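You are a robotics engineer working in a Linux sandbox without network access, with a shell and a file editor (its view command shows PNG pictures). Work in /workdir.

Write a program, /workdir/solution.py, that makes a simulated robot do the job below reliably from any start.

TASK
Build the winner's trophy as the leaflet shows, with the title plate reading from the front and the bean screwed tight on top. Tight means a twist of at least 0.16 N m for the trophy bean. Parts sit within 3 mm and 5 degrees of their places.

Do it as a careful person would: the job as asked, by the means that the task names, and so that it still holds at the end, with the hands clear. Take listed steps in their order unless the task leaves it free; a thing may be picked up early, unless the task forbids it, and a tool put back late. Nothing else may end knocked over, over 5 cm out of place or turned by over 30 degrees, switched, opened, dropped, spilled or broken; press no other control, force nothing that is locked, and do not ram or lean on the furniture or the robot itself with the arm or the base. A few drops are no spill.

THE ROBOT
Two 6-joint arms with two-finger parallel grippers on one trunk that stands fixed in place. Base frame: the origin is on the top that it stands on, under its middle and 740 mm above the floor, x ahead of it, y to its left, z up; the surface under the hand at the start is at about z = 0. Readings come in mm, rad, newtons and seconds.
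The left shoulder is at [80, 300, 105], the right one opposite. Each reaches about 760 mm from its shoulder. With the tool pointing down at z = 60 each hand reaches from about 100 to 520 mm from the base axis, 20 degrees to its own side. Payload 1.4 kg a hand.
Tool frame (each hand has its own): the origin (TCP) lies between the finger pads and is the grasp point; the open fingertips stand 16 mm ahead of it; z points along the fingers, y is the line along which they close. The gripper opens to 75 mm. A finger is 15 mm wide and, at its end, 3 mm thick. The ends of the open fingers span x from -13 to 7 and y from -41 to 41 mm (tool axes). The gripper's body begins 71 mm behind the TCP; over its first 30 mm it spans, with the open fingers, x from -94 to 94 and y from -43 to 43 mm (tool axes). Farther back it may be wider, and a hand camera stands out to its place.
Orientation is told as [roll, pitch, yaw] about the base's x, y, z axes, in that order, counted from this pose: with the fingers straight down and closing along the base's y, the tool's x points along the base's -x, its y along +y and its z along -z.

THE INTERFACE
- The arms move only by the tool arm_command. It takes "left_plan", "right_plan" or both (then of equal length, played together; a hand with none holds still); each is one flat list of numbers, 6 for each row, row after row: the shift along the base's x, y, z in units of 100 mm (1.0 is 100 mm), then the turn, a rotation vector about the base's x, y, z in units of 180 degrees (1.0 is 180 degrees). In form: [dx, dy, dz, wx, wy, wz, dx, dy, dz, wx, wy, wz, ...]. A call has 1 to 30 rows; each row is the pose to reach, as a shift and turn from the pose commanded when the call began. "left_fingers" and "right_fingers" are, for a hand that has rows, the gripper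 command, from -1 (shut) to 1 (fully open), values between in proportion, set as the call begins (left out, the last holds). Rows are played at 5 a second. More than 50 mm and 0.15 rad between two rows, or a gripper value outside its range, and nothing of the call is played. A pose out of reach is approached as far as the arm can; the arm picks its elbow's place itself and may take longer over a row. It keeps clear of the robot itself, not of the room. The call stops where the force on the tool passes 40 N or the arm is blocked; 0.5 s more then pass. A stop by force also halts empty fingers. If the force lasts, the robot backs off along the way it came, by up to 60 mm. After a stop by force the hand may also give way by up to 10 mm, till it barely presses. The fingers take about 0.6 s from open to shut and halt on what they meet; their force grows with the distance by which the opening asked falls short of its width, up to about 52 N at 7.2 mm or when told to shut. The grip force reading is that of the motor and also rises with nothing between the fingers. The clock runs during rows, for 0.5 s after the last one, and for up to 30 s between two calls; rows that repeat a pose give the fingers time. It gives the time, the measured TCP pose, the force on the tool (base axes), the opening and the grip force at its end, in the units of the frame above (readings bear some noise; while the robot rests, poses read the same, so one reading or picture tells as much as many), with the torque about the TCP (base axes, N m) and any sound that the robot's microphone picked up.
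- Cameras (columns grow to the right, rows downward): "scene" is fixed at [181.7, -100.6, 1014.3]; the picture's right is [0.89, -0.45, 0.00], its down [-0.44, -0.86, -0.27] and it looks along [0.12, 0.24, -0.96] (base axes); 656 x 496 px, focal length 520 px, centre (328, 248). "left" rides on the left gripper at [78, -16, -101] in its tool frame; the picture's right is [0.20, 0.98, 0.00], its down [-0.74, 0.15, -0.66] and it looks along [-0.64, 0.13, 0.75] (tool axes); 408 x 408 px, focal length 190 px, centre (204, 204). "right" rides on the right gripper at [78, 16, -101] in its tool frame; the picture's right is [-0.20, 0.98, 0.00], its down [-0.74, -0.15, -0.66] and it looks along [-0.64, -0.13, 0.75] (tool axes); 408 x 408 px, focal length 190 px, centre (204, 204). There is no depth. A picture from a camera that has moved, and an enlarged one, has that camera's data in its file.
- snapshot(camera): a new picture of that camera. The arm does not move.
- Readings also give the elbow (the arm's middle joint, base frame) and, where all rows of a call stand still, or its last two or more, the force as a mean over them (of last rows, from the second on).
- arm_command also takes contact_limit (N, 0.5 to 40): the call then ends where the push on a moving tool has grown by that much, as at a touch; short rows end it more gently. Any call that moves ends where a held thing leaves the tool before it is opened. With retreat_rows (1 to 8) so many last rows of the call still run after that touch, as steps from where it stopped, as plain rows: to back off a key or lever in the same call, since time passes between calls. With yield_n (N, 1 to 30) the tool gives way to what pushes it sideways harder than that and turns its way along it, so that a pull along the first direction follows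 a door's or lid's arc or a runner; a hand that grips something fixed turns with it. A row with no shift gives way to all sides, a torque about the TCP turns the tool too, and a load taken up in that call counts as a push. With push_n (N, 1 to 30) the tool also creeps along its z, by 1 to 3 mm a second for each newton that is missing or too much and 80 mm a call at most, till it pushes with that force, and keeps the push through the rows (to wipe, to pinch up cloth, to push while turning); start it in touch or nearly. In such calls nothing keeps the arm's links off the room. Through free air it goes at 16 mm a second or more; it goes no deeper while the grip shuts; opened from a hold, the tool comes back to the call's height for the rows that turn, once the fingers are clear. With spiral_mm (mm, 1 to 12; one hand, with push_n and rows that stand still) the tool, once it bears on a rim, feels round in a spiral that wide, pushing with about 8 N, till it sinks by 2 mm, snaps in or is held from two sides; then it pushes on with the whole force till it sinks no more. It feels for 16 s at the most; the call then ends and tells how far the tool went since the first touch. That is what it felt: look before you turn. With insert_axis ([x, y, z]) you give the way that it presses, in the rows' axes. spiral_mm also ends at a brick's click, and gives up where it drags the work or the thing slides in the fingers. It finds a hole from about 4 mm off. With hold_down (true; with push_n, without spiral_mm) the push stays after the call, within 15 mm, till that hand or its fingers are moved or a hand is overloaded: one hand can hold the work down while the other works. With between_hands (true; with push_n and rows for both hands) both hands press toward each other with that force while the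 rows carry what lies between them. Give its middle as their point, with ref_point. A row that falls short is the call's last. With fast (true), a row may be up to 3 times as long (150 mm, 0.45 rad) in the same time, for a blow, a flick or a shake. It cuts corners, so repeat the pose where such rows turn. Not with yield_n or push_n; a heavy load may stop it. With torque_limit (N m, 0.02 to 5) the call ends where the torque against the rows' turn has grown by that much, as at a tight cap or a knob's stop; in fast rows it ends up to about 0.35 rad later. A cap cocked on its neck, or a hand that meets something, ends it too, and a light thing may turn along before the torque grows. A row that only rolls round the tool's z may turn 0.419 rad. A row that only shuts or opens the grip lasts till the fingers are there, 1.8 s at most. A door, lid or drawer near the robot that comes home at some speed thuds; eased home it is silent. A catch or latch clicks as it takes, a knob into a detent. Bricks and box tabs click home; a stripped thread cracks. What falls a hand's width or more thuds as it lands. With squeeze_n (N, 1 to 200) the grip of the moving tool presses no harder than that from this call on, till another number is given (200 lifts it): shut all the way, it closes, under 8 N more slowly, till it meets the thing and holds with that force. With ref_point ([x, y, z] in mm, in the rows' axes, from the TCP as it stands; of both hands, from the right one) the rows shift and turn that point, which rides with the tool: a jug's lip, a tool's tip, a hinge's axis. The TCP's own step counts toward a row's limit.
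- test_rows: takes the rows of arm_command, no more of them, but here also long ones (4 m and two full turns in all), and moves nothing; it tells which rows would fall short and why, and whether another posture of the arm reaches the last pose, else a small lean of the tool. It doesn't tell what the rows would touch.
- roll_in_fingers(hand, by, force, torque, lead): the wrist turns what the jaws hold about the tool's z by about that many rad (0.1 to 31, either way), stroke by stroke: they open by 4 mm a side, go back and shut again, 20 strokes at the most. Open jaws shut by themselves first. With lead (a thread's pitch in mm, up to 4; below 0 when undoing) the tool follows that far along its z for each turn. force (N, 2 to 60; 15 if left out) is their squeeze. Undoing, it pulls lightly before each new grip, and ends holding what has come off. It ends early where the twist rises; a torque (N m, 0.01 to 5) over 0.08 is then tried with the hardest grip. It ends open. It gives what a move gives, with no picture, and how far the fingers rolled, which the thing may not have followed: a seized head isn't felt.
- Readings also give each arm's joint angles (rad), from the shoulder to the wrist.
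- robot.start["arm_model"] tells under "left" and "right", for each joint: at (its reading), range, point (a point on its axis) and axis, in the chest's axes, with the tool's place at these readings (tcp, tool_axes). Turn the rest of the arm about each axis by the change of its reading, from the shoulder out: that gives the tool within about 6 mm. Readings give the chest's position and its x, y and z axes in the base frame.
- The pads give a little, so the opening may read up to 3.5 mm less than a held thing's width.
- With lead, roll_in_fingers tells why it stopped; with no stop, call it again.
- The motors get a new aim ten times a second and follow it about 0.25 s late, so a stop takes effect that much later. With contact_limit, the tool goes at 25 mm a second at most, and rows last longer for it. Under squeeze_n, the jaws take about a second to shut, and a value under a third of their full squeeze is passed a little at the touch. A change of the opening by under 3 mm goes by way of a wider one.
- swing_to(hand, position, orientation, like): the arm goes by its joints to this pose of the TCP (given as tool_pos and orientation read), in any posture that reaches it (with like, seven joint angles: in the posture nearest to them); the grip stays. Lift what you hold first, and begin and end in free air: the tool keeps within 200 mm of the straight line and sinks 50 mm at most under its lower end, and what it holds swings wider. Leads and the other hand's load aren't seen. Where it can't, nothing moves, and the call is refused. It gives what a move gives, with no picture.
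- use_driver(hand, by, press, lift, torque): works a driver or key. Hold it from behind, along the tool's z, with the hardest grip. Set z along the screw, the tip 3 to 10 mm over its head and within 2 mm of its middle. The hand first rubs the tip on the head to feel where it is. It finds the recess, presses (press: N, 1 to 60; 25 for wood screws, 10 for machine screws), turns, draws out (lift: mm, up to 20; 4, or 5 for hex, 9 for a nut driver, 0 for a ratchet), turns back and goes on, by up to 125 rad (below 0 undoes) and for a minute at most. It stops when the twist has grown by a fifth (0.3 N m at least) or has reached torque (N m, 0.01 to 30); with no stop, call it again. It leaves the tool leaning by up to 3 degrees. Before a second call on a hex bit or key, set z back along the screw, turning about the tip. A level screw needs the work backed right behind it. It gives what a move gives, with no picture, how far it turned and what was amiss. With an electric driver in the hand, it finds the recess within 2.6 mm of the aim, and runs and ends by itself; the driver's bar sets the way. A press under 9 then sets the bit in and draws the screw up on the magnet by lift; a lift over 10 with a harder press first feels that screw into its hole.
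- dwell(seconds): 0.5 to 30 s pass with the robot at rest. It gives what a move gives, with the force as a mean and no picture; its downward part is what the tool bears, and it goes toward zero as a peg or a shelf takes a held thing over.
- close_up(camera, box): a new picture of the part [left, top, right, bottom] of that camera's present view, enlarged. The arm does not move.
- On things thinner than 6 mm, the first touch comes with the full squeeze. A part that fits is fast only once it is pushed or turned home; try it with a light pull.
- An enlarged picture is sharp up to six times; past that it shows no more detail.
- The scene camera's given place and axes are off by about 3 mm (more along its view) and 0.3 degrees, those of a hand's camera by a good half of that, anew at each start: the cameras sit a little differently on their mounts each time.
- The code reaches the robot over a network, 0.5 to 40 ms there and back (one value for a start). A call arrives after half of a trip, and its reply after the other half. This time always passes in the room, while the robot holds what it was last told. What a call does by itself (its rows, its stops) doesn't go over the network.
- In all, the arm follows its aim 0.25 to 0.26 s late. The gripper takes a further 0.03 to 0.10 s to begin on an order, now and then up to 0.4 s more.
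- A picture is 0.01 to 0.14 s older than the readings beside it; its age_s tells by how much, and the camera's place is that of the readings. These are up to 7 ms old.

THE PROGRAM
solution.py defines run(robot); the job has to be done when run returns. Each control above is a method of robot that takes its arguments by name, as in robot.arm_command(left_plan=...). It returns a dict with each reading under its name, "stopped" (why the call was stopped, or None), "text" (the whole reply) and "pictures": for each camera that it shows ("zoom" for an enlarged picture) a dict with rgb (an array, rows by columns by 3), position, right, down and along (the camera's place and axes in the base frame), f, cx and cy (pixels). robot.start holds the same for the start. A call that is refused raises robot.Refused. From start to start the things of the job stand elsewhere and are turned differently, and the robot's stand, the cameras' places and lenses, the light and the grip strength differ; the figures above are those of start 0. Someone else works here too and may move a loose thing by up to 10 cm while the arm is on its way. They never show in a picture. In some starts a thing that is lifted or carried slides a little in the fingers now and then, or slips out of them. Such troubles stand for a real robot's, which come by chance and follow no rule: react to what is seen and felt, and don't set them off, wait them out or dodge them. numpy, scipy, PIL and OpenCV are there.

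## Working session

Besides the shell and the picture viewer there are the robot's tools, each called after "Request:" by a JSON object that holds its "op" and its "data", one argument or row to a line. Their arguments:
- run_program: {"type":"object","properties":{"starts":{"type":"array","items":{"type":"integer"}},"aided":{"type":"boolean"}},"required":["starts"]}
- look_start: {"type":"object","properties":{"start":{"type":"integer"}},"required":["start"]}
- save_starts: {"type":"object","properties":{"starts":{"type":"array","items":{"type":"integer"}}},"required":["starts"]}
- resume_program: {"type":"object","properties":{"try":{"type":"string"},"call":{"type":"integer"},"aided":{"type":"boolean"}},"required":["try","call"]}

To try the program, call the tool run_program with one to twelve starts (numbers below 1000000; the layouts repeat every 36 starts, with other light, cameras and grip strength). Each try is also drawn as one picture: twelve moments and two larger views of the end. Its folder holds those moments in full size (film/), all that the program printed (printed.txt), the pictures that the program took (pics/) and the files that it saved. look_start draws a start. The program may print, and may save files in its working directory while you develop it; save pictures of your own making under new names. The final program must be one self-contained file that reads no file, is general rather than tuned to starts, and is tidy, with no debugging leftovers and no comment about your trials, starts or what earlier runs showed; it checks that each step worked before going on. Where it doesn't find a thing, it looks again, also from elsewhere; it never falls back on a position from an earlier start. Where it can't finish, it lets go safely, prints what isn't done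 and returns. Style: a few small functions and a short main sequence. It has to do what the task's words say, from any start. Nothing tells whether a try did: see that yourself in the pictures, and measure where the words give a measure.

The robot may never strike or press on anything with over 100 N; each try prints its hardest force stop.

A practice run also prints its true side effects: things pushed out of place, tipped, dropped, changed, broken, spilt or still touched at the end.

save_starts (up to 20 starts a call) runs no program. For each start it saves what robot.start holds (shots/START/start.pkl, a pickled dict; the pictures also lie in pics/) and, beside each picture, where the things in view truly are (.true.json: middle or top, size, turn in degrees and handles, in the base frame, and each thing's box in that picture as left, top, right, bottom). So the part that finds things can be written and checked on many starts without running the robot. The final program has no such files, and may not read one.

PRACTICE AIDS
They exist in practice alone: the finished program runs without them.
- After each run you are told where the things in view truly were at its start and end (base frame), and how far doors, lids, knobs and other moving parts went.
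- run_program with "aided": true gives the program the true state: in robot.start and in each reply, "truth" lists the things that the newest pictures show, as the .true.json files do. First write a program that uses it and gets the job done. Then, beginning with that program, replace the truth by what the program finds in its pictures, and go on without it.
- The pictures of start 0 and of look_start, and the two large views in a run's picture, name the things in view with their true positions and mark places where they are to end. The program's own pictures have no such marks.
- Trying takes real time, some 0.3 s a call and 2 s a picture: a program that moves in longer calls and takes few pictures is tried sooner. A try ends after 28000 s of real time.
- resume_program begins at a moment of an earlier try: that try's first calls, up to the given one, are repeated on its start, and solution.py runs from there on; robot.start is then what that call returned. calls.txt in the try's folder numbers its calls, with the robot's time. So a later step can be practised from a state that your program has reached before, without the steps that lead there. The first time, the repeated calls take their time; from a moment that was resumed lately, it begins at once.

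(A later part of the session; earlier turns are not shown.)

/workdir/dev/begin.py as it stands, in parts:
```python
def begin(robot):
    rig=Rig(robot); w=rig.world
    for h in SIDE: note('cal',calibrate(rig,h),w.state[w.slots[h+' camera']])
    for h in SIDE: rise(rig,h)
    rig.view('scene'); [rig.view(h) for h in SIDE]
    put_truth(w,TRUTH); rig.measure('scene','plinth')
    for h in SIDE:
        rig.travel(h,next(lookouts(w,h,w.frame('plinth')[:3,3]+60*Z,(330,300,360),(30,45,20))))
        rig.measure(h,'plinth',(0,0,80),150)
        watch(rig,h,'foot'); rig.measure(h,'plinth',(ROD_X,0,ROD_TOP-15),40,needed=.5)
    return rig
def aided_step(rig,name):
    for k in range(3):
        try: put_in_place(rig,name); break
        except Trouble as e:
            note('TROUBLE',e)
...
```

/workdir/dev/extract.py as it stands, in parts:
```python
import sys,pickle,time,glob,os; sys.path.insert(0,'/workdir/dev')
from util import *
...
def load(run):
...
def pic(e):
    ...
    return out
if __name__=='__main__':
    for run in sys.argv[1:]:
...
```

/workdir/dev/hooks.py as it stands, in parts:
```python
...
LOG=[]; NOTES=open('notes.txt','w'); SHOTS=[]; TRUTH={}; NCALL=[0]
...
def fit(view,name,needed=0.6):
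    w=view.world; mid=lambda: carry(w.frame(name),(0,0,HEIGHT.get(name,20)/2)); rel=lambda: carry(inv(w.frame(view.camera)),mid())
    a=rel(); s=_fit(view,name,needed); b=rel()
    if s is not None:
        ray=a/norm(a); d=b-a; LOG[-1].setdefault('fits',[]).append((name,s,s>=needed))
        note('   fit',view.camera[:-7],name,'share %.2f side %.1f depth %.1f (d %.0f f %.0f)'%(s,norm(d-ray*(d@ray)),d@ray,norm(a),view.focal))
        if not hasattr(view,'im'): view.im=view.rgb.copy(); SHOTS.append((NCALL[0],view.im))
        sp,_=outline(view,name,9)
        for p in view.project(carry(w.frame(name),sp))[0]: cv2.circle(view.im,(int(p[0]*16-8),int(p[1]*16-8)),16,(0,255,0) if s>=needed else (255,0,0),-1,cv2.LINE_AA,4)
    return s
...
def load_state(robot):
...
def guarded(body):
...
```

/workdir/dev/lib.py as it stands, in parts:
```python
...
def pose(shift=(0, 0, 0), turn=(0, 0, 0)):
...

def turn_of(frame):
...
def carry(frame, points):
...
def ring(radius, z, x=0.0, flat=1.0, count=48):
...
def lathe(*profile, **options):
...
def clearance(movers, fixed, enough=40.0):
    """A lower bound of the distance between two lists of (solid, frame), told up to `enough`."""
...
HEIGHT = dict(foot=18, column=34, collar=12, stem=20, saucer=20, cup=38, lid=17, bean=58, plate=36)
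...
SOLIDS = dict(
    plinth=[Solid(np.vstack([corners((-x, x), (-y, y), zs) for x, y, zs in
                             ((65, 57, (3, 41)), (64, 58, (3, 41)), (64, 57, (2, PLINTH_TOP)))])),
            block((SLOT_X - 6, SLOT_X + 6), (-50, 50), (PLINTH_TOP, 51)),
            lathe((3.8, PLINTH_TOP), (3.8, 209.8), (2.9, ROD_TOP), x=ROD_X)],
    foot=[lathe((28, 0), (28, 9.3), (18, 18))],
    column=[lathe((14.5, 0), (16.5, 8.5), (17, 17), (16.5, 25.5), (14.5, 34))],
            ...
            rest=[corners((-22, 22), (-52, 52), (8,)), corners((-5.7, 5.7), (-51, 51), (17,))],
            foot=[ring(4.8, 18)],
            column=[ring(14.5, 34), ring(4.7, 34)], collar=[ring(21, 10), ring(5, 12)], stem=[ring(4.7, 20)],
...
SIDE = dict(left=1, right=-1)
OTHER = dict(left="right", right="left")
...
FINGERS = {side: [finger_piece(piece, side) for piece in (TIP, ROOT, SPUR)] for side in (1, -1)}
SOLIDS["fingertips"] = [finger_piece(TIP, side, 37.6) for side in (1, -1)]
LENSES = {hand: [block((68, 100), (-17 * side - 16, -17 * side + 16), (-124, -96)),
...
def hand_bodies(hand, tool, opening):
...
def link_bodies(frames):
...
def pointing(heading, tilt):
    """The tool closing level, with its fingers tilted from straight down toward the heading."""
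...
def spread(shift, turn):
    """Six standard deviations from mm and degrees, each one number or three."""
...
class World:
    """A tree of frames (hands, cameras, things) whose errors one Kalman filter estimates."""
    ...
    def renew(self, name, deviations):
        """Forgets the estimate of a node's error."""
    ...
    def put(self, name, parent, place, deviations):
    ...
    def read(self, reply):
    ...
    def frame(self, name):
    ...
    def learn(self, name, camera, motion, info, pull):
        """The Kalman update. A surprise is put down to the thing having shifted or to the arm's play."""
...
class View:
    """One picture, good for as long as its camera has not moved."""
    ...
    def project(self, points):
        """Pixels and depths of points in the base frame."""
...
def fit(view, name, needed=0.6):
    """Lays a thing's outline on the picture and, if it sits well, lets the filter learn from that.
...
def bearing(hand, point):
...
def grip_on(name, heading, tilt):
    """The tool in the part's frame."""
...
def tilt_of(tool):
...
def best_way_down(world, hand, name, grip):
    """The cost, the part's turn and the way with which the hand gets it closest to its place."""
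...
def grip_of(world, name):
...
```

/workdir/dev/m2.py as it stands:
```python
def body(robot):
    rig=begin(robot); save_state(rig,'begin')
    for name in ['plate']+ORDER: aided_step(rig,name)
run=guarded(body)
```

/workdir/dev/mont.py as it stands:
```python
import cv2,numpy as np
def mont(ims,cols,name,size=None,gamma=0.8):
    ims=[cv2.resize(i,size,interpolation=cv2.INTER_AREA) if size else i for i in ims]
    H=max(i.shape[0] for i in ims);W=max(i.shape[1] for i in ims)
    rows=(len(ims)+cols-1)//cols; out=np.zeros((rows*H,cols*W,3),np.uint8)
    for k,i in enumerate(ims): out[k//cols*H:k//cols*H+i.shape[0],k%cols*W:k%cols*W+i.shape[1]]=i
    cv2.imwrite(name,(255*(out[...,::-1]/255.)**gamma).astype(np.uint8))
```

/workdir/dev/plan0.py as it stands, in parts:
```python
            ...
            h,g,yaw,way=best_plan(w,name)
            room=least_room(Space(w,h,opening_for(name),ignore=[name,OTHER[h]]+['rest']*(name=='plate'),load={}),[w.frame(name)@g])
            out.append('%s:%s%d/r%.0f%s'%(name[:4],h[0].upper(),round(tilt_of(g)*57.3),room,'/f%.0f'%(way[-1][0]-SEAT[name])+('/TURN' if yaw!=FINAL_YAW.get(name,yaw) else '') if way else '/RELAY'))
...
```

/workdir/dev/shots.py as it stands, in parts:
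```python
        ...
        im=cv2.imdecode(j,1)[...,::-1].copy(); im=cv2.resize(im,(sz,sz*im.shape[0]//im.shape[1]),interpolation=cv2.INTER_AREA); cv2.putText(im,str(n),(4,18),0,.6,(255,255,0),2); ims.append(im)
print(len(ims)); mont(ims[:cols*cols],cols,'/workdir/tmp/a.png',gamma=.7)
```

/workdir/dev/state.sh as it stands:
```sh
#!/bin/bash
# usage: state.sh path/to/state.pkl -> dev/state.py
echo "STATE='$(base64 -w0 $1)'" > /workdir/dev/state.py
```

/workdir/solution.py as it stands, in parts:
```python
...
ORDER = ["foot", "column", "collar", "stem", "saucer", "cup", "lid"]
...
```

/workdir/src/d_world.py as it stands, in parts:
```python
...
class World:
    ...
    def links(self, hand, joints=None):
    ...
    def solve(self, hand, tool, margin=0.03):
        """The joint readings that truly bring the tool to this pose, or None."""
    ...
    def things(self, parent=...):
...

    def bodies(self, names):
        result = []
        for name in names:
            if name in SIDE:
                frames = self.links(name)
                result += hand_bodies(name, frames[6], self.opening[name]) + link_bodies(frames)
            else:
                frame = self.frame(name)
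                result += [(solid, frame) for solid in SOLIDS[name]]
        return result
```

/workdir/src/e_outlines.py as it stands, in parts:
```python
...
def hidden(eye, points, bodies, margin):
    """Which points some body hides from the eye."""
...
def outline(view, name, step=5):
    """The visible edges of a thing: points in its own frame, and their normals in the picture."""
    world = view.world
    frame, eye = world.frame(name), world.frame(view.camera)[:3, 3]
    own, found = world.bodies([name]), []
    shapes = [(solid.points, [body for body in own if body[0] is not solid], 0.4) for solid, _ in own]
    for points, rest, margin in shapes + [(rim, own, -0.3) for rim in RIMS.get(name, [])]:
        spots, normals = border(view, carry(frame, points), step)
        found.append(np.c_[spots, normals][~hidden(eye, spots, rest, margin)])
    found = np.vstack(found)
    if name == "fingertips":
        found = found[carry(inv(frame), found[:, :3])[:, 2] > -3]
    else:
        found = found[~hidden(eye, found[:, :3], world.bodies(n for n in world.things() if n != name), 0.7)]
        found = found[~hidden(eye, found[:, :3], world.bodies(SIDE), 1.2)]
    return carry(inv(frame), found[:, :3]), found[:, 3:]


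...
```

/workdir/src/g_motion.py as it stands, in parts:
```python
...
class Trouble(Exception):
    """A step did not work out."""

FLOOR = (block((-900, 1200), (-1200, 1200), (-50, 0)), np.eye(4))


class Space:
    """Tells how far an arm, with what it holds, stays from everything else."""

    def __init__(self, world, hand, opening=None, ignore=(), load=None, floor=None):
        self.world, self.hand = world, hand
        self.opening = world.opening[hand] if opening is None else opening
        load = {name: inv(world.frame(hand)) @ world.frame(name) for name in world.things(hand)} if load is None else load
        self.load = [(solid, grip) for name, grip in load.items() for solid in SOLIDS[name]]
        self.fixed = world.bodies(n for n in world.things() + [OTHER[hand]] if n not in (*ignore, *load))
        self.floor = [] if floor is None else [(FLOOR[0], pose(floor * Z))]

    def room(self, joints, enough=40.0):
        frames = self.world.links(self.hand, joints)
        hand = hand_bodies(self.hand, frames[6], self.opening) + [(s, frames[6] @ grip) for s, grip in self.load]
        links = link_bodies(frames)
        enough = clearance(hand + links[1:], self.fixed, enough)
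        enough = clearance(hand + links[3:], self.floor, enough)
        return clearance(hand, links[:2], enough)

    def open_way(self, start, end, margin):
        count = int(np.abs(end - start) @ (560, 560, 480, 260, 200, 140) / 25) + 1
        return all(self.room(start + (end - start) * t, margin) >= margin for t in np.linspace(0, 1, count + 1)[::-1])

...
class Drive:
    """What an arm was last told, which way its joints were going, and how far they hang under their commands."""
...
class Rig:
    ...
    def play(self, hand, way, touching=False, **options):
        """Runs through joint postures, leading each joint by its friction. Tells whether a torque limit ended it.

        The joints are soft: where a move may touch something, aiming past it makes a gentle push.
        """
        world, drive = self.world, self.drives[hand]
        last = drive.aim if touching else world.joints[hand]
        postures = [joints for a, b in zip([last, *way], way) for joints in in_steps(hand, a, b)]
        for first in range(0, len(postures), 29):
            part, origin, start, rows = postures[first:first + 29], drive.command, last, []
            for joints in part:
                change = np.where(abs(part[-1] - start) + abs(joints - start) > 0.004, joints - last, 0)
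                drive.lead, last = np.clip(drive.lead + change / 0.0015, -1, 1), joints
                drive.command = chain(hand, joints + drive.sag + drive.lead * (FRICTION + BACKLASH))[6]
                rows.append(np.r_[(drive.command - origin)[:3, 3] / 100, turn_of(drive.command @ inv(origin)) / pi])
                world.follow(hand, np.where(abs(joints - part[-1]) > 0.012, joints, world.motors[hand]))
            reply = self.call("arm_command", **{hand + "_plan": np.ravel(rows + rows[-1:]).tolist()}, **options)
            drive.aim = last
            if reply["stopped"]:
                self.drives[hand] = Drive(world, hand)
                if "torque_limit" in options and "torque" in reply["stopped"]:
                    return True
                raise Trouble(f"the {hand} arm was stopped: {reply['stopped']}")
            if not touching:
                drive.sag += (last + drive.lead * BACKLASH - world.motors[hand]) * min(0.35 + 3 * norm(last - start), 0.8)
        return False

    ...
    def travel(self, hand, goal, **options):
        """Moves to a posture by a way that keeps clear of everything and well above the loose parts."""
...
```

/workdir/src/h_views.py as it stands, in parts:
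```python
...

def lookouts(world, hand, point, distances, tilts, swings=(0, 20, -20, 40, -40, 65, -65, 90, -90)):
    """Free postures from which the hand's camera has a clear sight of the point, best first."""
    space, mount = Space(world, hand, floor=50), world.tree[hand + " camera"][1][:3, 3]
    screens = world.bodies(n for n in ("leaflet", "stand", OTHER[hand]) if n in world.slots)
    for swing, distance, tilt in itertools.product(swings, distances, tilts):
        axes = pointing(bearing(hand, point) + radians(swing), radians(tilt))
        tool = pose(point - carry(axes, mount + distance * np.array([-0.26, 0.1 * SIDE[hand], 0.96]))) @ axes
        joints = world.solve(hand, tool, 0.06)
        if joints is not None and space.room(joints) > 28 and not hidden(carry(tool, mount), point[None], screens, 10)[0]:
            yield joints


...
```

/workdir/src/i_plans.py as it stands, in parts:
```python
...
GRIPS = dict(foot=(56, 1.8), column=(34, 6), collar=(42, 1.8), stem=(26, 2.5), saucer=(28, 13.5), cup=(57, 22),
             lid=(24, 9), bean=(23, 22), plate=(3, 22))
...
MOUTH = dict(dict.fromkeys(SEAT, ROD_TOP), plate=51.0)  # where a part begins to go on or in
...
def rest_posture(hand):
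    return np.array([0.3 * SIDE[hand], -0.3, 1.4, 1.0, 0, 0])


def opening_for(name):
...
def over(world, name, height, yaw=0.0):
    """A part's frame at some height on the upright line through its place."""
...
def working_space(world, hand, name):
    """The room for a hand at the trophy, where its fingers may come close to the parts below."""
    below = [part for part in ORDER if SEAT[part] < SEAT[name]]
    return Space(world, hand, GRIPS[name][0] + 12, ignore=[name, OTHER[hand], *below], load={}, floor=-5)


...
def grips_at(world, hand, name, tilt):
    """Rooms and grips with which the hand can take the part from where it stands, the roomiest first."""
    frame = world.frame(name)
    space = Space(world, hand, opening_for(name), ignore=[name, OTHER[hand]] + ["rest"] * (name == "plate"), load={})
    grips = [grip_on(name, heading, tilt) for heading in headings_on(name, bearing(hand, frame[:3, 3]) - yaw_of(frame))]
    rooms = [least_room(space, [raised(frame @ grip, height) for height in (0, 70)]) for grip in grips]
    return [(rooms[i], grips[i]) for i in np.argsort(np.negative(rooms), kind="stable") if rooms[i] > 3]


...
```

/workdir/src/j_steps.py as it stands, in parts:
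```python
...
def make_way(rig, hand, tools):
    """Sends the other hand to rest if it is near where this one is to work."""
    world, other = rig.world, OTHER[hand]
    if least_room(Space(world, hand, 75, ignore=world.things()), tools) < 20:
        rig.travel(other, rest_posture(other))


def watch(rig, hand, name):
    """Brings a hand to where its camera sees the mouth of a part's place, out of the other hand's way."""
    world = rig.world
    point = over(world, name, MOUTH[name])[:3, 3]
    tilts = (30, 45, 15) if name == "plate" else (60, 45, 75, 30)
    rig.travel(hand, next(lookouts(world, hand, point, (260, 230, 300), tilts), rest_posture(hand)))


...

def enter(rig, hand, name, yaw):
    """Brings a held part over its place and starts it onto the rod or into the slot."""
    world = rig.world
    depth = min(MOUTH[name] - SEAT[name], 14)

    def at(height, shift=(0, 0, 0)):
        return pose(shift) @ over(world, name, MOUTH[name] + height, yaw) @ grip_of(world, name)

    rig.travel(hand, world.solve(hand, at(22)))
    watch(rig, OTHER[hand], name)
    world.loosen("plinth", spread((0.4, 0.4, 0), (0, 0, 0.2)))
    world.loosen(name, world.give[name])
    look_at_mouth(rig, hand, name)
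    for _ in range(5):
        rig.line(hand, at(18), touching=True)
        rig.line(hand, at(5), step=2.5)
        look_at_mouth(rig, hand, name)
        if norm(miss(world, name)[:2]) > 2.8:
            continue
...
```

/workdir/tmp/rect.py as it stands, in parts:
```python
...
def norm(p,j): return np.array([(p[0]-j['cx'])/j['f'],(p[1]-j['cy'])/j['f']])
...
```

```bash
cd /workdir && cat > dev/prof.py <<'EOF'
"""python dev/prof.py name 'r,z r,z ..' RUN:N RUN:N ... ; refits the present model, draws rings"""
import sys; sys.path.insert(0,'/workdir/dev')
from extract import *
import lib
def local_world(D,e):
    w=World(D['start']); w.read(e['read'])
    cam=e['args']['camera']; T=e['tree']
    for h in SIDE:
        d=inv(w.frame(h))@e['hands'][h]; w.renew(h,np.zeros(27)); w.state[w.slots[h][21:]]=np.r_[d[:3,3],turn_of(d)]
    for n,(p,F) in T.items():
        if n!='fingertips': w.put(n,None,F,spread(0,0))
    return w,cam
if __name__=='__main__':
  name=sys.argv[1]; rings=[tuple(map(float,a.split(','))) for a in sys.argv[2].split()]; ims=[]; Ds={}
  for a in sys.argv[3:]:
    run,n=a.split(':'); D=Ds.setdefault(run,load(run)); e=next(e for e in D['log'] if e['n']==int(n)); w,cam=local_world(D,e)
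    v=View(w,cam,pic(e))
    for k in range(2): w.put(name,None,w.frame(name),spread(2,.5)); w.tree['x']=(None,pose()); lib.World.learn.__defaults__; s=fit_local(v,name) if 0 else None
    w.tree[v.camera]=(None,w.tree[v.camera][1]); s=fit(v,name,.3); print(a,s)
    F=w.frame(name); c=v.project(carry(F,(0,0,HEIGHT[name]/2)))[0]; R=1.15*norm(v.project(carry(F,np.vstack([s.points for s in SOLIDS[name]])))[0]-c,axis=1).max(); S=480/(2*R)
    M=np.array([[S,0,240-S*(c[0]-.5)-.5],[0,S,240-S*(c[1]-.5)-.5]]); im=cv2.warpAffine((255*(v.rgb/255.)**.7).astype(np.uint8),M,(480,480),flags=cv2.INTER_CUBIC)
    for i,(r,z) in enumerate(rings):
        for p in (v.project(carry(F,ring(r,z,count=36)))[0]-c)*S+240: cv2.circle(im,(int(p[0]*16-8),int(p[1]*16-8)),20,[(0,255,0),(255,0,0),(0,255,255),(255,0,255),(255,255,255),(0,0,255)][i%6],-1,cv2.LINE_AA,4)
    ims.append(im)
  mont(ims,3,'/workdir/tmp/a.png',gamma=1)
EOF
python - <<'EOF'
p='/workdir/dev/prof.py'; s=open(p).read()
s=s.replace("; w.tree['x']=(None,pose()); lib.World.learn.__defaults__; s=fit_local(v,name) if 0 else None","")
open(p,'w').write(s)
p='/workdir/src/b_shapes.py'; s=open(p).read()
s=s.replace("foot=[lathe((28, 0), (28, 9.3), (18, 18))],","foot=[lathe((28, 0), (28, 9), (18, 14)), lathe((18, 14), (18, 17.2), (17.2, 18))],")
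s=s.replace("foot=[ring(4.8, 18)],","foot=[ring(4.8, 18), ring(17.2, 18)],")
open(p,'w').write(s)
EOF
dev/build.sh dev/hooks.py dev/begin.py dev/m2.py; grep -h "fit.* foot" runs/019_start4/notes.txt | head -12; python dev/prof.py foot "28,0 28,9 18,14 17.2,18 4.8,18" 020_start7:46 020_start7:48 019_start4:19 019_start4:21 019_start4:26 019_start4:29
```

```text
[10]    fit left foot share 1.00 side 0.5 depth 1.0 (d 540 f 302)
[14]    fit right foot share 1.00 side 0.6 depth 0.4 (d 447 f 295)
[18]    fit right foot share 0.78 side 6.3 depth -0.3 (d 174 f 675)
[20]    fit right foot share 0.76 side 0.8 depth 0.8 (d 140 f 706)
[22]    fit right foot share 0.70 side 0.4 depth -0.1 (d 136 f 712)
[25]    fit right foot share 0.73 side 0.6 depth -0.1 (d 136 f 675)
[27]    fit right foot share 0.55 side 0.0 depth -0.0 (d 136 f 747)
[28]    fit left foot share 0.72 side 3.2 depth 0.4 (d 258 f 1142)
[31]    fit right foot share 0.69 side 0.1 depth 0.0 (d 135 f 740)
[32]    fit left foot share 0.76 side 0.7 depth 0.3 (d 262 f 1142)
[38]    fit right foot share 0.64 side 0.0 depth 0.0 (d 134 f 726)
[39]    fit left foot share 0.67 side 0.4 depth 0.1 (d 262 f 1142)
020_start7:46 0.8134532738875473
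020_start7:48 0.6836841592665465Traceback (most recent call last):
  File "/workdir/dev/prof.py", line 16, in <module>
    run,n=a.split(':'); D=Ds.setdefault(run,load(run)); e=next(e for e in D['log'] if e['n']==int(n)); w,cam=local_world(D,e)
                                                                                                             ~~~~~~~~~~~^^^^^
  File "/workdir/dev/prof.py", line 7, in local_world
    cam=e['args']['camera']; T=e['tree']
        ~~~~~~~~~^^^^^^^^^^
KeyError: 'camera'
```

```bash
cd /workdir && python dev/prof.py foot "28,0 28,9 18,14 17.2,18 4.8,18" 020_start7:46 020_start7:48 019_start4:18 019_start4:22 019_start4:28 019_start4:32
```

```text
020_start7:46 0.8134532738875473
020_start7:48 0.6836841592665465
019_start4:18 0.8268629101592582
019_start4:22 0.6802966622381893
019_start4:28 0.8179388863252841
019_start4:32 0.8140869614073173
```

View /workdir/tmp/a.png

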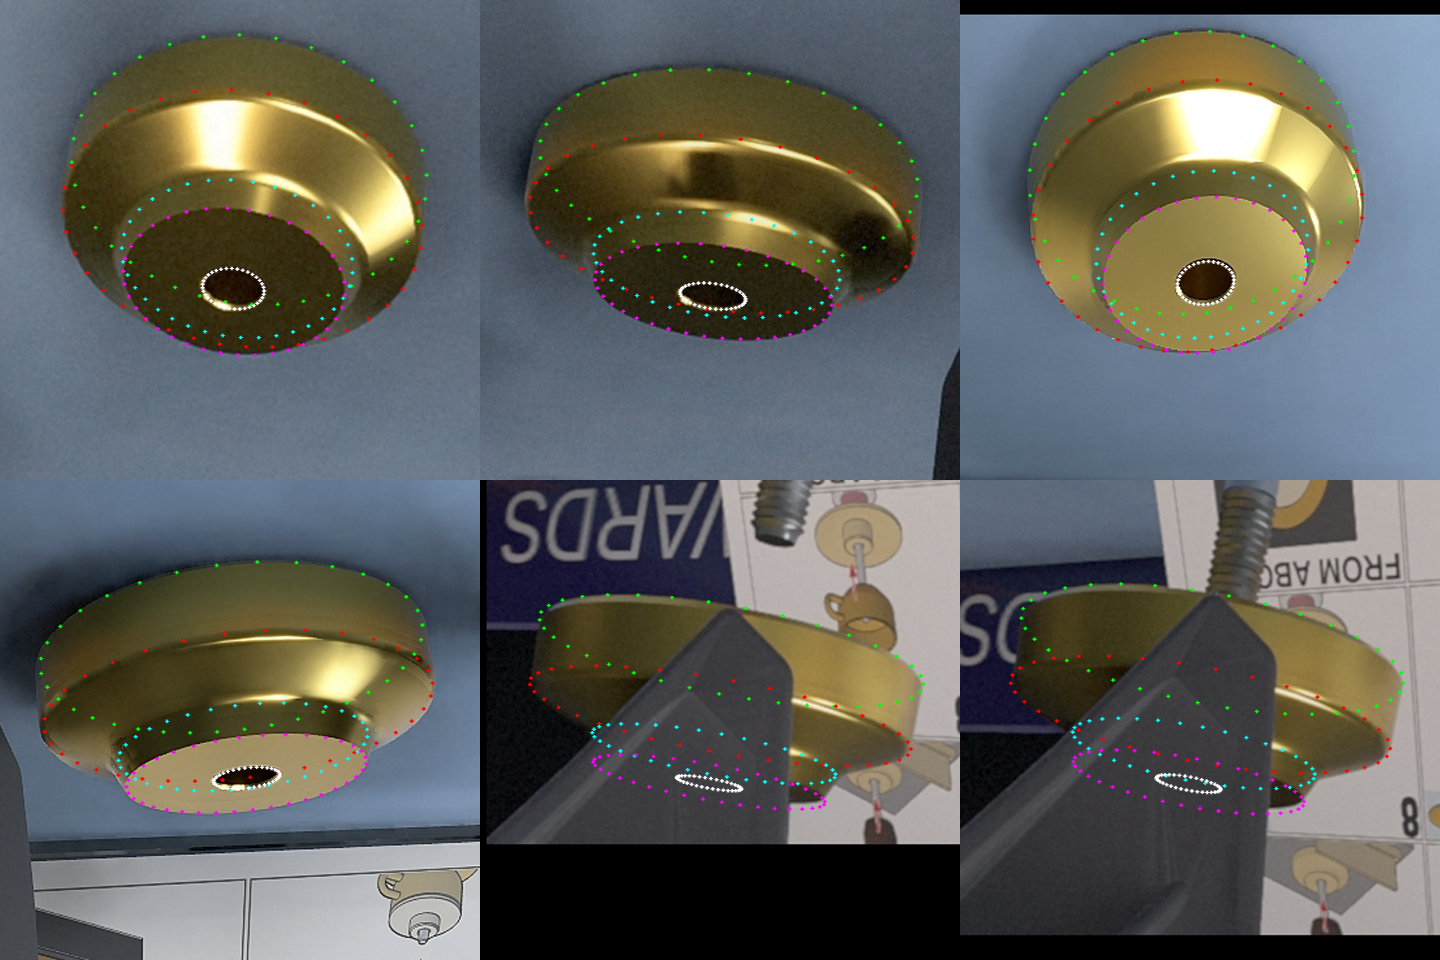

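```bash
cd /workdir && python - <<'EOF'
def sub(p,*pairs):
    s=open(p).read()
    for a,b in zip(pairs[::2],pairs[1::2]):
        assert s.count(a)==1,(p,a,s.count(a)); s=s.replace(a,b)
    open(p,'w').write(s)
open('/workdir/dev/sub.py','w').write('''def sub(p,*pairs):
    s=open(p).read()
    for a,b in zip(pairs[::2],pairs[1::2]):
        assert s.count(a)==1,(p,a,s.count(a)); s=s.replace(a,b)
    open(p,'w').write(s)
''')
sub('src/b_shapes.py',"foot=[lathe((28, 0), (28, 9), (18, 14)), lathe((18, 14), (18, 17.2), (17.2, 18))],","foot=[lathe((28, 0), (28, 9.2), (19.3, 14)), lathe((19.3, 14), (17, 18))],","foot=[ring(4.8, 18), ring(17.2, 18)],","foot=[ring(4.6, 18), ring(17, 18)],")
sub('src/g_motion.py','''    """Tells how far an arm, with what it holds, stays from everything else."""

    def __init__(self, world, hand, opening=None, ignore=(), load=None, floor=None):
''','''    """Tells how far an arm, with what it holds, stays from everything else.

    The other arm is taken where it is, or at all the postures given.
    """

    def __init__(self, world, hand, opening=None, ignore=(), load=None, floor=None, others=(None,)):
''','''        self.fixed = world.bodies(n for n in world.things() + [OTHER[hand]] if n not in (*ignore, *load))
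''','''        self.fixed = world.bodies(name for name in world.things() if name not in (*ignore, *load))
        self.other = [body for joints in others for body in world.arm_bodies(OTHER[hand], joints)]
''','''        return clearance(hand, links[:2], enough)
''','''        enough = clearance(hand + links[1:], self.other, enough + SELF_MARGIN) - SELF_MARGIN
        return clearance(hand, links[:2], enough + SELF_MARGIN / 2) - SELF_MARGIN / 2
''','''np.eye(4))


class Space''','''np.eye(4))
SELF_MARGIN = 14.0  # the robot keeps this much room round its own parts


class Space''',
'''            if reply["stopped"]:
                self.drives[hand] = Drive(world, hand)
                if "torque_limit" in options and "torque" in reply["stopped"]:
                    return True
                raise Trouble(f"the {hand} arm was stopped: {reply['stopped']}")
''','''            stopped = reply["stopped"] or next((key for key in reply if "out of reach" in key), None)
            if stopped:
                self.drives[hand] = Drive(world, hand)
                if "torque_limit" in options and "torque" in stopped:
                    return True
                raise Trouble(f"the {hand} arm was stopped: {stopped}")
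''')
sub('src/d_world.py','''    def bodies(self, names):
        result = []
        for name in names:
            if name in SIDE:
                frames = self.links(name)
                result += hand_bodies(name, frames[6], self.opening[name]) + link_bodies(frames)
            else:
                frame = self.frame(name)
                result += [(solid, frame) for solid in SOLIDS[name]]
        return result
''','''    def bodies(self, names):
        return [(solid, frame) for name in names for frame in [self.frame(name)] for solid in SOLIDS[name]]

    def arm_bodies(self, hand, joints=None):
        frames = self.links(hand, joints)
        return hand_bodies(hand, frames[6], self.opening[hand]) + link_bodies(frames)

''')
sub('src/e_outlines.py',"world.bodies(SIDE), 1.2)","world.arm_bodies(\"left\") + world.arm_bodies(\"right\"), 1.2)")
sub('src/h_views.py','''def lookouts(world, hand, point, distances, tilts, swings=(0, 20, -20, 40, -40, 65, -65, 90, -90)):
    """Free postures from which the hand's camera has a clear sight of the point, best first."""
    space, mount = Space(world, hand, floor=50), world.tree[hand + " camera"][1][:3, 3]
    screens = world.bodies(n for n in ("leaflet", "stand", OTHER[hand]) if n in world.slots)
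    for swing, distance, tilt in itertools.product(swings, distances, tilts):
''','''def lookouts(world, hand, point, distances, tilts, others=(None,)):
    """Free postures from which the hand's camera has a clear sight of the point, best first."""
    space, mount = Space(world, hand, floor=50, others=others), world.tree[hand + " camera"][1][:3, 3]
    screens = world.bodies(n for n in ("leaflet", "stand") if n in world.tree) + world.arm_bodies(OTHER[hand], others[0])
    for swing, distance, tilt in itertools.product((0, 20, -20, 40, -40, 65, -65, 90, -90), distances, tilts):
''',"space.room(joints) > 28 and not hidden(carry(tool, mount), point[None], screens, 10)[0]:","space.room(joints) > 22 and not hidden(carry(tool, mount), point[None], screens, 0)[0]:")
sub('src/i_plans.py','''    return np.array([0.3 * SIDE[hand], -0.3, 1.4, 1.0, 0, 0])''','''    return np.array([0.6 * SIDE[hand], -0.3, 1.4, 1.0, 0, 0])''',
'''    return Space(world, hand, GRIPS[name][0] + 12, ignore=[name, OTHER[hand], *below], load={}, floor=-5)
''','''    return Space(world, hand, GRIPS[name][0] + 12, [name, *below], {}, -5, [rest_posture(OTHER[hand])])
''','''    space = Space(world, hand, opening_for(name), ignore=[name, OTHER[hand]] + ["rest"] * (name == "plate"), load={})
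''','''    space = Space(world, hand, opening_for(name), [name] + ["rest"] * (name == "plate"), {}, None, [rest_posture(OTHER[hand])])
''')
sub('src/j_steps.py','''def watch(rig, hand, name):
    """Brings a hand to where its camera sees the mouth of a part's place, out of the other hand's way."""
    world = rig.world
    point = over(world, name, MOUTH[name])[:3, 3]
    tilts = (30, 45, 15) if name == "plate" else (60, 45, 75, 30)
    rig.travel(hand, next(lookouts(world, hand, point, (260, 230, 300), tilts), rest_posture(hand)))
''','''def watch(rig, hand, name, work=()):
    """Brings a hand to where its camera sees the mouth of a part's place, clear of the other hand and of its work."""
    world = rig.world
    point = over(world, name, MOUTH[name] - 5)[:3, 3]
    tilts = (30, 45, 15) if name == "plate" else (60, 45, 75, 30)
    others = [world.solve(OTHER[hand], tool) for tool in work] + [None]
    rig.travel(hand, next(lookouts(world, hand, point, (260, 230, 300, 350), tilts, others), rest_posture(hand)))
''','''def enter(rig, hand, name, yaw):''','''def enter(rig, hand, name, yaw, way):''','''    rig.travel(hand, world.solve(hand, at(22)))
    watch(rig, OTHER[hand], name)
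''','''    work = [over(world, name, height, yaw) @ grip for height, grip in way[::3] + way[-1:]]
    watch(rig, OTHER[hand], name, work + [work[-1] @ pose(-60 * Z)])
    rig.travel(hand, world.solve(hand, at(22)))
''',"    enter(rig, hand, name, yaw)\n","    enter(rig, hand, name, yaw, way)\n")
sub('dev/plan0.py',"ignore=[name,OTHER[h]]+['rest']*(name=='plate'),load={})","ignore=[name]+['rest']*(name=='plate'),load={})")
sub('dev/hooks.py',"LOG[-1].setdefault('fits',[]).append((name,s,s>=needed))","LOG[-1].setdefault('fits',[]).append((name,s,s>=needed)); LOG[-1]['after']={n:(v[0],w.frame(n)) for n,v in w.tree.items()}")
EOF
dev/build.sh dev/hooks.py dev/begin.py dev/m2.py; export OMP_NUM_THREADS=1; (python dev/plan0.py 0 > tmp/p0.txt & python dev/plan0.py 1 > tmp/p1.txt; wait); cat tmp/p0.txt tmp/p1.txt | sort -n | grep -E "NONE|RELAY|/r|/f|^7 "
```

```text
5 plat:L10 foot:R35 colu:R35 coll:L35/r16 stem:L35 sauc:R35 cup:L35/r13 lid:R35 bean:R35 3s
6 plat:L10 foot:L35/r19/f20 colu:L35 coll:L35 stem:L35 sauc:L35 cup:L35/TURN lid:L35 bean:L35 5s
7 plat:L10 foot:L35 colu:R35 coll:R35 stem:L35 sauc:R35 cup:L35 lid:R35 bean:R35 3s
8 plat:L10 foot:R35 colu:L35 coll:L35/r12 stem:L35 sauc:R35 cup:L42 lid:R35 3s
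10 plat:L10 foot:R35 colu:L35 coll:L35 stem:L35 sauc:R35 cup:L35 lid:R28/r16 bean:R35 3s
11 plat:R10 foot:R42/f20 colu:R35/f44 coll:R42 stem:R35 sauc:R35 cup:R35 lid:R35 bean:R35 7s
13 plat:L10 foot:L35 colu:L35 coll:L35 stem:L35 sauc:R35/r15 cup:L35 lid:R35 bean:R35 3s
14 plat:L10 foot:R42 colu:R35 coll:L35 stem:L35 sauc:R35 cup:L35 lid:NONE bean:R35 5s
17 plat:L10 foot:R35 colu:L35 coll:R35 stem:L35 sauc:R35 cup:L35 lid:L42/r14 bean:R35 3s
22 plat:L10 foot:NONE colu:L35 coll:L35 sauc:L35 cup:L35 lid:L42 bean:R35/RELAY 2s
23 plat:L10 foot:R42/f20 colu:L35 coll:R35 stem:L35 sauc:R35 cup:L35 lid:R35 bean:R35 3s
24 plat:L10 foot:R35 colu:L35 coll:L35 stem:L35/r19 sauc:R35 cup:L35 lid:R35 bean:R35 2s
26 plat:R10 foot:R35 colu:R28 coll:R35 stem:R35 sauc:R35/r17 cup:R35/TURN lid:R35 bean:R28 4s
28 plat:L10 foot:R35 colu:L35 coll:R35 stem:L35 sauc:R35 cup:L35/r15 lid:R35 bean:R35 2s
29 plat:L0 foot:L35 colu:L35 coll:L35 stem:L35 sauc:L35 cup:L35 lid:L35 bean:R35/RELAY 2s
30 plat:L10 foot:L35/f20 colu:L35 coll:L35/r12 stem:L35 sauc:L28/r18 cup:L35/TURN lid:L35 bean:L35 5s
31 plat:L10 foot:L35 colu:L35 coll:R35 stem:L28 sauc:NONE cup:L35 lid:R35 bean:R35 3s
33 plat:L10 foot:R28/r5/f20 colu:R35 coll:L35 stem:L35 sauc:R35 cup:L35/TURN lid:R35 bean:R35 4s
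35 plat:L10 foot:R28/r7/f20 colu:L35 coll:R35 stem:L35 sauc:R35 cup:L35 lid:R35 bean:R35 3s
```

Request:
{"op": "run_program", "data": {
  "starts": [7],
  "aided": true
}}

```text
start 7: the program ran to its end; ended at 105 s after 69 calls; force stops 0; side effects: none; picture: runs/021_start7/film.png
truly, at the start (base frame, mm): title plate middle [377.0, 216.0, 26.0], turned -114.0 degrees; trophy foot middle [176.0, -218.0, 9.0], turned 23.0 degrees; trophy column middle [127.0, -123.0, 17.0], turned 46.0 degrees; trophy collar middle [438.0, -124.0, 6.0], turned -103.0 degrees; trophy stem middle [227.0, 171.0, 10.0], turned -156.0 degrees; trophy saucer middle [142.0, -15.0, 10.0], turned -56.0 degrees; trophy cup middle [430.0, 41.0, 19.0], turned -57.0 degrees; trophy lid middle [157.0, -496.0, 9.0], turned -1.0 degrees; trophy bean middle [333.0, -289.0, 29.0], turned 165.0 degrees; plate rest middle [377.0, 216.0, 9.0], turned -114.0 degrees; trophy plinth middle [290.0, 0.0, 105.0], turned -90.0 degrees; leaflet middle [635.0, 0.0, 133.0], turned -90.0 degrees
truly, at the end (base frame, mm): title plate middle [240.0, 0.0, 60.0], turned -90.0 degrees; trophy foot middle [301.0, 0.0, 51.0], turned 68.0 degrees; trophy column middle [127.0, -123.0, 17.0], turned 46.0 degrees; trophy collar middle [438.0, -124.0, 6.0], turned -103.0 degrees; trophy stem middle [227.0, 171.0, 10.0], turned -156.0 degrees; trophy saucer middle [142.0, -15.0, 10.0], turned -56.0 degrees; trophy cup middle [430.0, 41.0, 19.0], turned -57.0 degrees; trophy lid middle [157.0, -496.0, 9.0], turned -1.0 degrees; trophy bean middle [333.0, -289.0, 29.0], turned 165.0 degrees; trophy plinth middle [290.0, 0.0, 105.0], turned -90.0 degrees; leaflet middle [635.0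, 0.0, 133.0], turned -90.0 degrees
Traceback (most recent call last):
  File "solution.py", line 1049, in put_in_place
    watch(rig, hand, name)
    ~~~~~^^^^^^^^^^^^^^^^^
  File "solution.py", line 934, in watch
    rig.travel(hand, next(lookouts(world, hand, point, (260, 230, 300, 350), tilts, others), rest_posture(hand)))
    ~~~~~~~~~~^^^^^^^^^^^^^^^^^^^^^^^^^^^^^^^^^^^^^^^^^^^^^^^^^^^^^^^^^^^^^^^^^^^^^^^^^^^^^^^^^^^^^^^^^^^^^^^^^^^
  File "solution.py", line 693, in travel
    self.play(hand, space.route(start, goal, margin)[1:], **options)
                    ~~~~~~~~~~~^^^^^^^^^^^^^^^^^^^^^
  File "solution.py", line 606, in route
    raise Trouble(f"the {self.hand} arm finds no free way")
<run_path>.Trouble: the left arm finds no free way
```

```bash
cd /workdir && sed -n '/===== foot/,$p' runs/021_start7/notes.txt | cut -c1-330 && python dev/shots.py 021_start7 44 70 4
```

```text
[43] ===== foot left tilt 35 ends 0.0 yaw 64
[46]    fit left foot share 0.90 side 3.7 depth 2.6 (d 178 f 611)
[48]    fit left foot share 0.79 side 0.5 depth 0.3 (d 144 f 719)
[50] closed foot 54.4 [0.36 0.55 0.32] [ 0.04  0.13 -0.16] [ 1.01 -1.51 -0.23]
[54]    fit left plinth share 0.98 side 1.1 depth -0.3 (d 312 f 693)
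[54]    fit left foot share 0.78 side 0.9 depth 0.3 (d 140 f 693)
[54] seen [ 0.33  0.56 22.83] sd [0.36 1.5  0.94] in hand [-0.44 -0.45  0.67 -0.33  0.57  0.47]
[57]    fit left plinth share 0.98 side 0.2 depth -0.0 (d 296 f 700)
[57]    fit left foot share 0.68 side 0.0 depth 0.1 (d 140 f 700)
[57] seen [ 1.41 -1.28  4.68] sd [0.31 1.51 1.04] in hand [-0.45 -0.43  0.61 -0.16  0.47  1.05]
[58] at -4 [-0.62 -2.46 -2.6 ] [ 4.2 -3.4  3.2]
[59] pushed [ -0.68  -2.25 -13.07] [ 1.3 -1.7  1.6]
[60]    fit left plinth share 0.93 side 0.3 depth 0.0 (d 277 f 664)
[60]    fit left foot share 0.73 side 0.1 depth 0.1 (d 140 f 664)
[60] seen [ -0.68  -2.22 -13.14] sd [0.36 1.72 1.14] in hand [-0.45 -0.42  0.53  0.05  0.31  0.88]
[61] before pivot [  0.26  -1.11 -37.7 ] [ 4.4 -2.6  2.6]
[63] pivoted [ -0.    -0.   -36.01] [ 4.3 -2.3  1.2] 54.5 {'name': 'trophy foot', 'centre': [302.0, 0.0, 182.0], 'size': [56.0, 56.0, 18.0], 'yaw': 65.0, 'tilt': 7, 'foot_top_z': [170.0, 194.0]}
[64]    fit left foot share 0.78 side 1.2 depth 0.3 (d 139 f 706)
[64]    fit left plinth share 0.75 side 0.4 depth -0.8 (d 220 f 706)
[64] pivot seen [ -0.12  -1.03 -37.98] [-0.95 -0.05 -1.16 -0.09  4.01 -2.51] {'name': 'trophy foot', 'centre': [302.0, 0.0, 182.0], 'size': [56.0, 56.0, 18.0], 'yaw': 65.0, 'tilt': 7, 'foot_top_z': [170.0, 194.0]}
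[65] low [-0.79  0.13 14.38] [1.6 1.1 1.4]
[66] seat [ 0.15 -0.59  2.11] [0.3 2.  2.8]
[69] TROUBLE the left arm finds no free way
6
```

View /workdir/tmp/a.png

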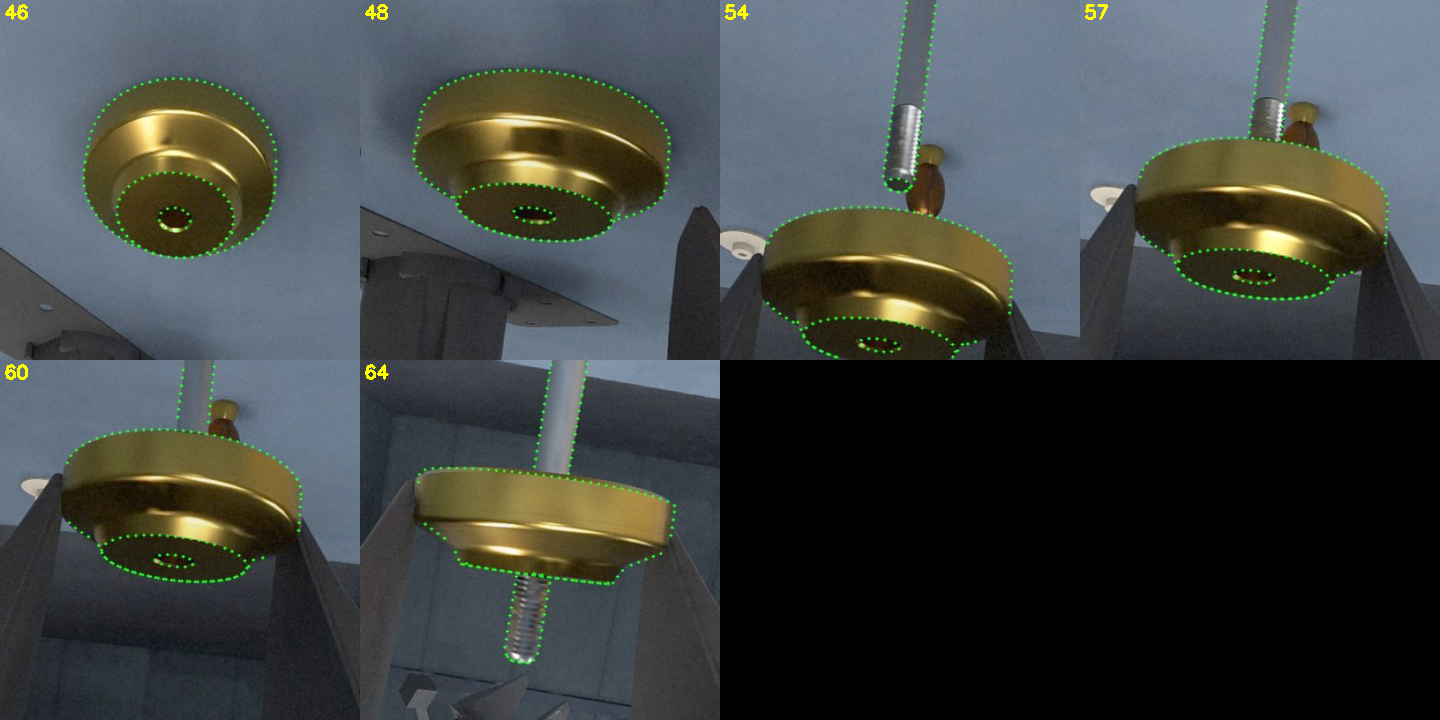

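```bash
cd /workdir && cat > dev/at.py <<'EOF'
"""world_at(run,n): the filter's frames at a call, frozen"""
import sys; sys.path.insert(0,'/workdir/dev')
from extract import *
def world_at(D,n):
    w=World(D['start']); T=None
    for e in D['log']:
        if e['n']>n: break
        if e.get('tree'): T=e.get('after',e['tree']); Th=e['hands']
        last=e
    w.read(last['read']); w.read(last['read'])
    for h in SIDE:
        d=inv(w.frame(h))@last['hands'][h]; w.state[w.slots[h][15:21]]=np.r_[d[:3,3],turn_of(d)]
    for k,(p,F) in T.items():
        if k=='fingertips': continue
        if p in SIDE: w.put(k,p,inv(Th[p])@F,spread(1,1))
        else: w.put(k,None,F,spread(1,1))
    return w
EOF
cat > tmp/t.py <<'EOF'
import sys; sys.path.insert(0,'dev')
from at import *
D=load('021_start7'); w=world_at(D,52); name='foot'
h,g,yaw,way='left',grip_on('foot',0,radians(35)),None,None
g=grip_of(w,name); c,yaw,way=best_way_down(w,h,name,g); print(yaw,[(a,round(tilt_of(b)*57)) for a,b in way])
work=[over(w,name,a,yaw)@b for a,b in way[::3]+way[-1:]]; work+=[work[-1]@pose(-60*Z)]
others=[w.solve(h,t) for t in work]+[None]; point=over(w,name,MOUTH[name]-5)[:3,3]
hand='right'; space=Space(w,hand,floor=50,others=others); mount=w.tree[hand+' camera'][1][:3,3]; screens=w.arm_bodies(h,others[0])
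for swing,distance,tilt in itertools.product((0,20,-20,40,-40),(260,230,300),(60,45,30)):
    axes=pointing(bearing(hand,point)+radians(swing),radians(tilt)); tool=pose(point-carry(axes,mount+distance*np.array([-0.26,0.1*SIDE[hand],0.96])))@axes; j=w.solve(hand,tool,.06)
    if j is not None: print(swing,distance,tilt,j,round(space.room(j)),hidden(carry(tool,mount),point[None],screens,0)[0])
w=world_at(D,69); w.put('foot','plinth',pose((12,0,42)),spread(1,1)); sp=Space(w,'left',floor=50); print('start',sp.room(w.joints['left']),w.joints['left'],w.frame('left')[:3,3])
j=next(lookouts(w,'left',point,(260,230,300,350),(60,45,75,30))); print(j,sp.room(j))
for t in np.linspace(0,1,12): print(round(sp.room(w.joints['left']*(1-t)+j*t)),end=' ')
EOF
python tmp/t.py
```

```text
None []Traceback (most recent call last):
  File "/workdir/tmp/t.py", line 6, in <module>
    work=[over(w,name,a,yaw)@b for a,b in way[::3]+way[-1:]]; work+=[work[-1]@pose(-60*Z)]
                                                                     ~~~~^^^^
IndexError: list index out of range
```

```bash
cd /workdir && sed -i 's/^g=grip_of(w,name); /w.put(name,h,inv(g),spread(1,1)); /' tmp/t.py && python tmp/t.py
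```

```text
-1.673349177758346 [(229.5, 35), (215.5, 35), (201.5, 35), (187.5, 35), (173.5, 35), (173.5, 57), (159.5, 57), (145.5, 57), (131.5, 57), (117.5, 57), (103.5, 57), (89.5, 57), (75.5, 57), (61.5, 57), (47.5, 57), (np.float64(42.0), 57)]
0 260 60 [ 0.98 -0.63  1.9   0.82 -0.1   0.04] -70 False
0 260 45 [ 0.96 -0.25  1.38  1.22 -0.06  0.04] -48 False
0 230 60 [ 0.95 -0.55  1.91  0.73 -0.07  0.02] -87 False
0 230 45 [ 0.94 -0.2   1.42  1.13 -0.05  0.02] -61 False
0 300 60 [ 1.05 -0.73  1.87  0.96 -0.16  0.08] -67 False
0 300 45 [ 0.99 -0.3   1.31  1.35 -0.09  0.07] -47 False
20 260 60 [ 0.46 -0.51  1.82  0.94  0.63 -0.47] -82 False
20 260 45 [ 0.66 -0.19  1.32  1.3   0.38 -0.44] -54 False
20 230 60 [ 0.56 -0.46  1.84  0.82  0.56 -0.4 ] -79 False
20 230 45 [ 0.71 -0.15  1.36  1.2   0.35 -0.4 ] -72 False
20 300 60 [ 0.29 -0.56  1.77  1.13  0.76 -0.62] -65 False
20 300 45 [ 0.58 -0.22  1.23  1.45  0.43 -0.51] -48 False
-20 260 60 [ 1.42 -0.43  1.76  0.99 -0.74  0.55] -82 False
-20 260 45 [ 1.22 -0.12  1.25  1.35 -0.47  0.52] -49 False
-20 230 60 [ 1.3  -0.4   1.79  0.86 -0.65  0.45] -89 False
-20 230 45 [ 1.15 -0.1   1.31  1.24 -0.42  0.45] -58 False
-20 300 60 [ 1.61 -0.43  1.68  1.21 -0.87  0.75] -59 False
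40 260 60 [ 0.24 -0.13  1.48  1.39  0.99 -1.13] -32 False
40 230 60 [ 0.35 -0.15  1.55  1.2   0.94 -0.96] -24 False
40 230 45 [ 0.55  0.06  1.12  1.47  0.64 -0.88] -16 False
-40 230 60 [ 1.46 -0.05  1.45  1.28 -0.97  1.03] -80 False
start 25.821182454967428 [-0.51 -0.1   2.18  0.46 -0.81  0.91] [303.87  57.05 102.35]
[-0.99 -0.63  1.89  0.81  0.11 -0.02] 40.0
26 25 39 40 40 40 40 40 40 40 40 40 
```

```bash
cd /workdir && cat >> solution.py <<'EOF'
_r=Space.route
def route(s,a,b,m):
    try: return _r(s,a,b,m)
    except Trouble:
        print(a,b,m,[round(s.room(a+(b-a)*t),1) for t in np.linspace(0,1,25)]); raise
Space.route=route
EOF
python dev/fake.py 021_start7 2>&1 | tail -12
```

```text
    rig.travel(hand, next(lookouts(world, hand, point, (260, 230, 300, 350), tilts, others), rest_posture(hand)))
    ~~~~~~~~~~^^^^^^^^^^^^^^^^^^^^^^^^^^^^^^^^^^^^^^^^^^^^^^^^^^^^^^^^^^^^^^^^^^^^^^^^^^^^^^^^^^^^^^^^^^^^^^^^^^^
  File "solution.py", line 693, in travel
    self.play(hand, space.route(start, goal, margin)[1:], **options)
                    ~~~~~~~~~~~^^^^^^^^^^^^^^^^^^^^^
  File "solution.py", line 1134, in route
    try: return _r(s,a,b,m)
                ~~^^^^^^^^^
  File "solution.py", line 606, in route
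    raise Trouble(f"the {self.hand} arm finds no free way")
Trouble: the left arm finds no free way
[-0.52 -0.1   2.19  0.46 -0.81  0.91] [-1.   -0.65  1.9   0.8   0.11 -0.05] 20.156945963974 [np.float64(25.8), np.float64(24.7), np.float64(25.0), np.float64(28.9), np.float64(35.8), 40.0, 40.0, 40.0, 40.0, 40.0, 40.0, 40.0, 40.0, 40.0, 40.0, 40.0, 40.0, 40.0, 40.0, 40.0, 40.0, 40.0, 40.0, 40.0, 40.0]
```

```bash
cd /workdir && python - <<'EOF'
import sys; sys.path.insert(0,'dev')
from sub import sub
sub('src/g_motion.py',"self.room(start + (end - start) * t, margin) >= margin for","self.room(start + (end - start) * t, margin + 1) > margin for")
sub('src/j_steps.py','''    others = [world.solve(OTHER[hand], tool) for tool in work] + [None]
''','''    others = [None] + [world.solve(OTHER[hand], tool) for tool in work]
''','''    watch(rig, OTHER[hand], name, work + [work[-1] @ pose(-60 * Z)])
    rig.travel(hand, world.solve(hand, at(22)))
''','''    make_way(rig, hand, work)
    rig.travel(hand, world.solve(hand, at(22)))
    watch(rig, OTHER[hand], name, work + [work[-1] @ pose(-60 * Z)])
''',"ignore=world.things()), tools) < 20:","ignore=world.things(), load={}), tools) < 15:")
sub('src/h_views.py',"space.room(joints) > 22 and","space.room(joints) > 18 and")
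EOF
cat > dev/m3.py <<'EOF'
def body(robot):
    rig=load_state(robot)
    for name in ORDER: aided_step(rig,name)
run=guarded(body)
EOF
ls runs/021_start7; dev/state.sh runs/021_start7/state_plate_43.pkl; dev/build.sh dev/hooks.py dev/begin.py dev/state.py dev/m3.py; ls -la solution.py
```

```text
calls.txt
film
film.png
log.pkl
notes.txt
pics
printed.txt
solution.py
state_begin_17.pkl
state_plate_43.pkl
-rw-r--r-- 1 agent agent 167352 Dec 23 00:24 solution.py
```

Request:
{"op": "resume_program", "data": {
  "try": "021_start7",
  "call": 43,
  "aided": true
}}

```text
start 7: the program ran to its end; ended at 360 s after 209 calls; force stops 0; side effects: none; picture: runs/022_start7/film.png
truly, at the start (base frame, mm): title plate middle [377.0, 216.0, 26.0], turned -114.0 degrees; trophy foot middle [176.0, -218.0, 9.0], turned 23.0 degrees; trophy column middle [127.0, -123.0, 17.0], turned 46.0 degrees; trophy collar middle [438.0, -124.0, 6.0], turned -103.0 degrees; trophy stem middle [227.0, 171.0, 10.0], turned -156.0 degrees; trophy saucer middle [142.0, -15.0, 10.0], turned -56.0 degrees; trophy cup middle [430.0, 41.0, 19.0], turned -57.0 degrees; trophy lid middle [157.0, -496.0, 9.0], turned -1.0 degrees; trophy bean middle [333.0, -289.0, 29.0], turned 165.0 degrees; plate rest middle [377.0, 216.0, 9.0], turned -114.0 degrees; trophy plinth middle [290.0, 0.0, 105.0], turned -90.0 degrees; leaflet middle [635.0, 0.0, 133.0], turned -90.0 degrees
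truly, at the end (base frame, mm): title plate middle [240.0, -1.0, 60.0], turned -90.0 degrees; trophy foot middle [302.0, 1.0, 51.0], turned 69.0 degrees; trophy collar middle [302.0, 0.0, 100.0], turned -79.0 degrees; trophy stem middle [302.0, 0.0, 116.0], turned 146.0 degrees; trophy saucer middle [302.0, 1.0, 136.0], turned -86.0 degrees; trophy cup middle [301.0, -9.0, 165.0], turned -90.0 degrees; trophy lid middle [302.0, -1.0, 192.0], turned 65.0 degrees; trophy bean middle [333.0, -289.0, 29.0], turned 165.0 degrees; trophy plinth middle [290.0, 0.0, 105.0], turned -90.0 degrees; plate rest middle [375.0, 217.0, 9.0], turned -114.0 degrees
```

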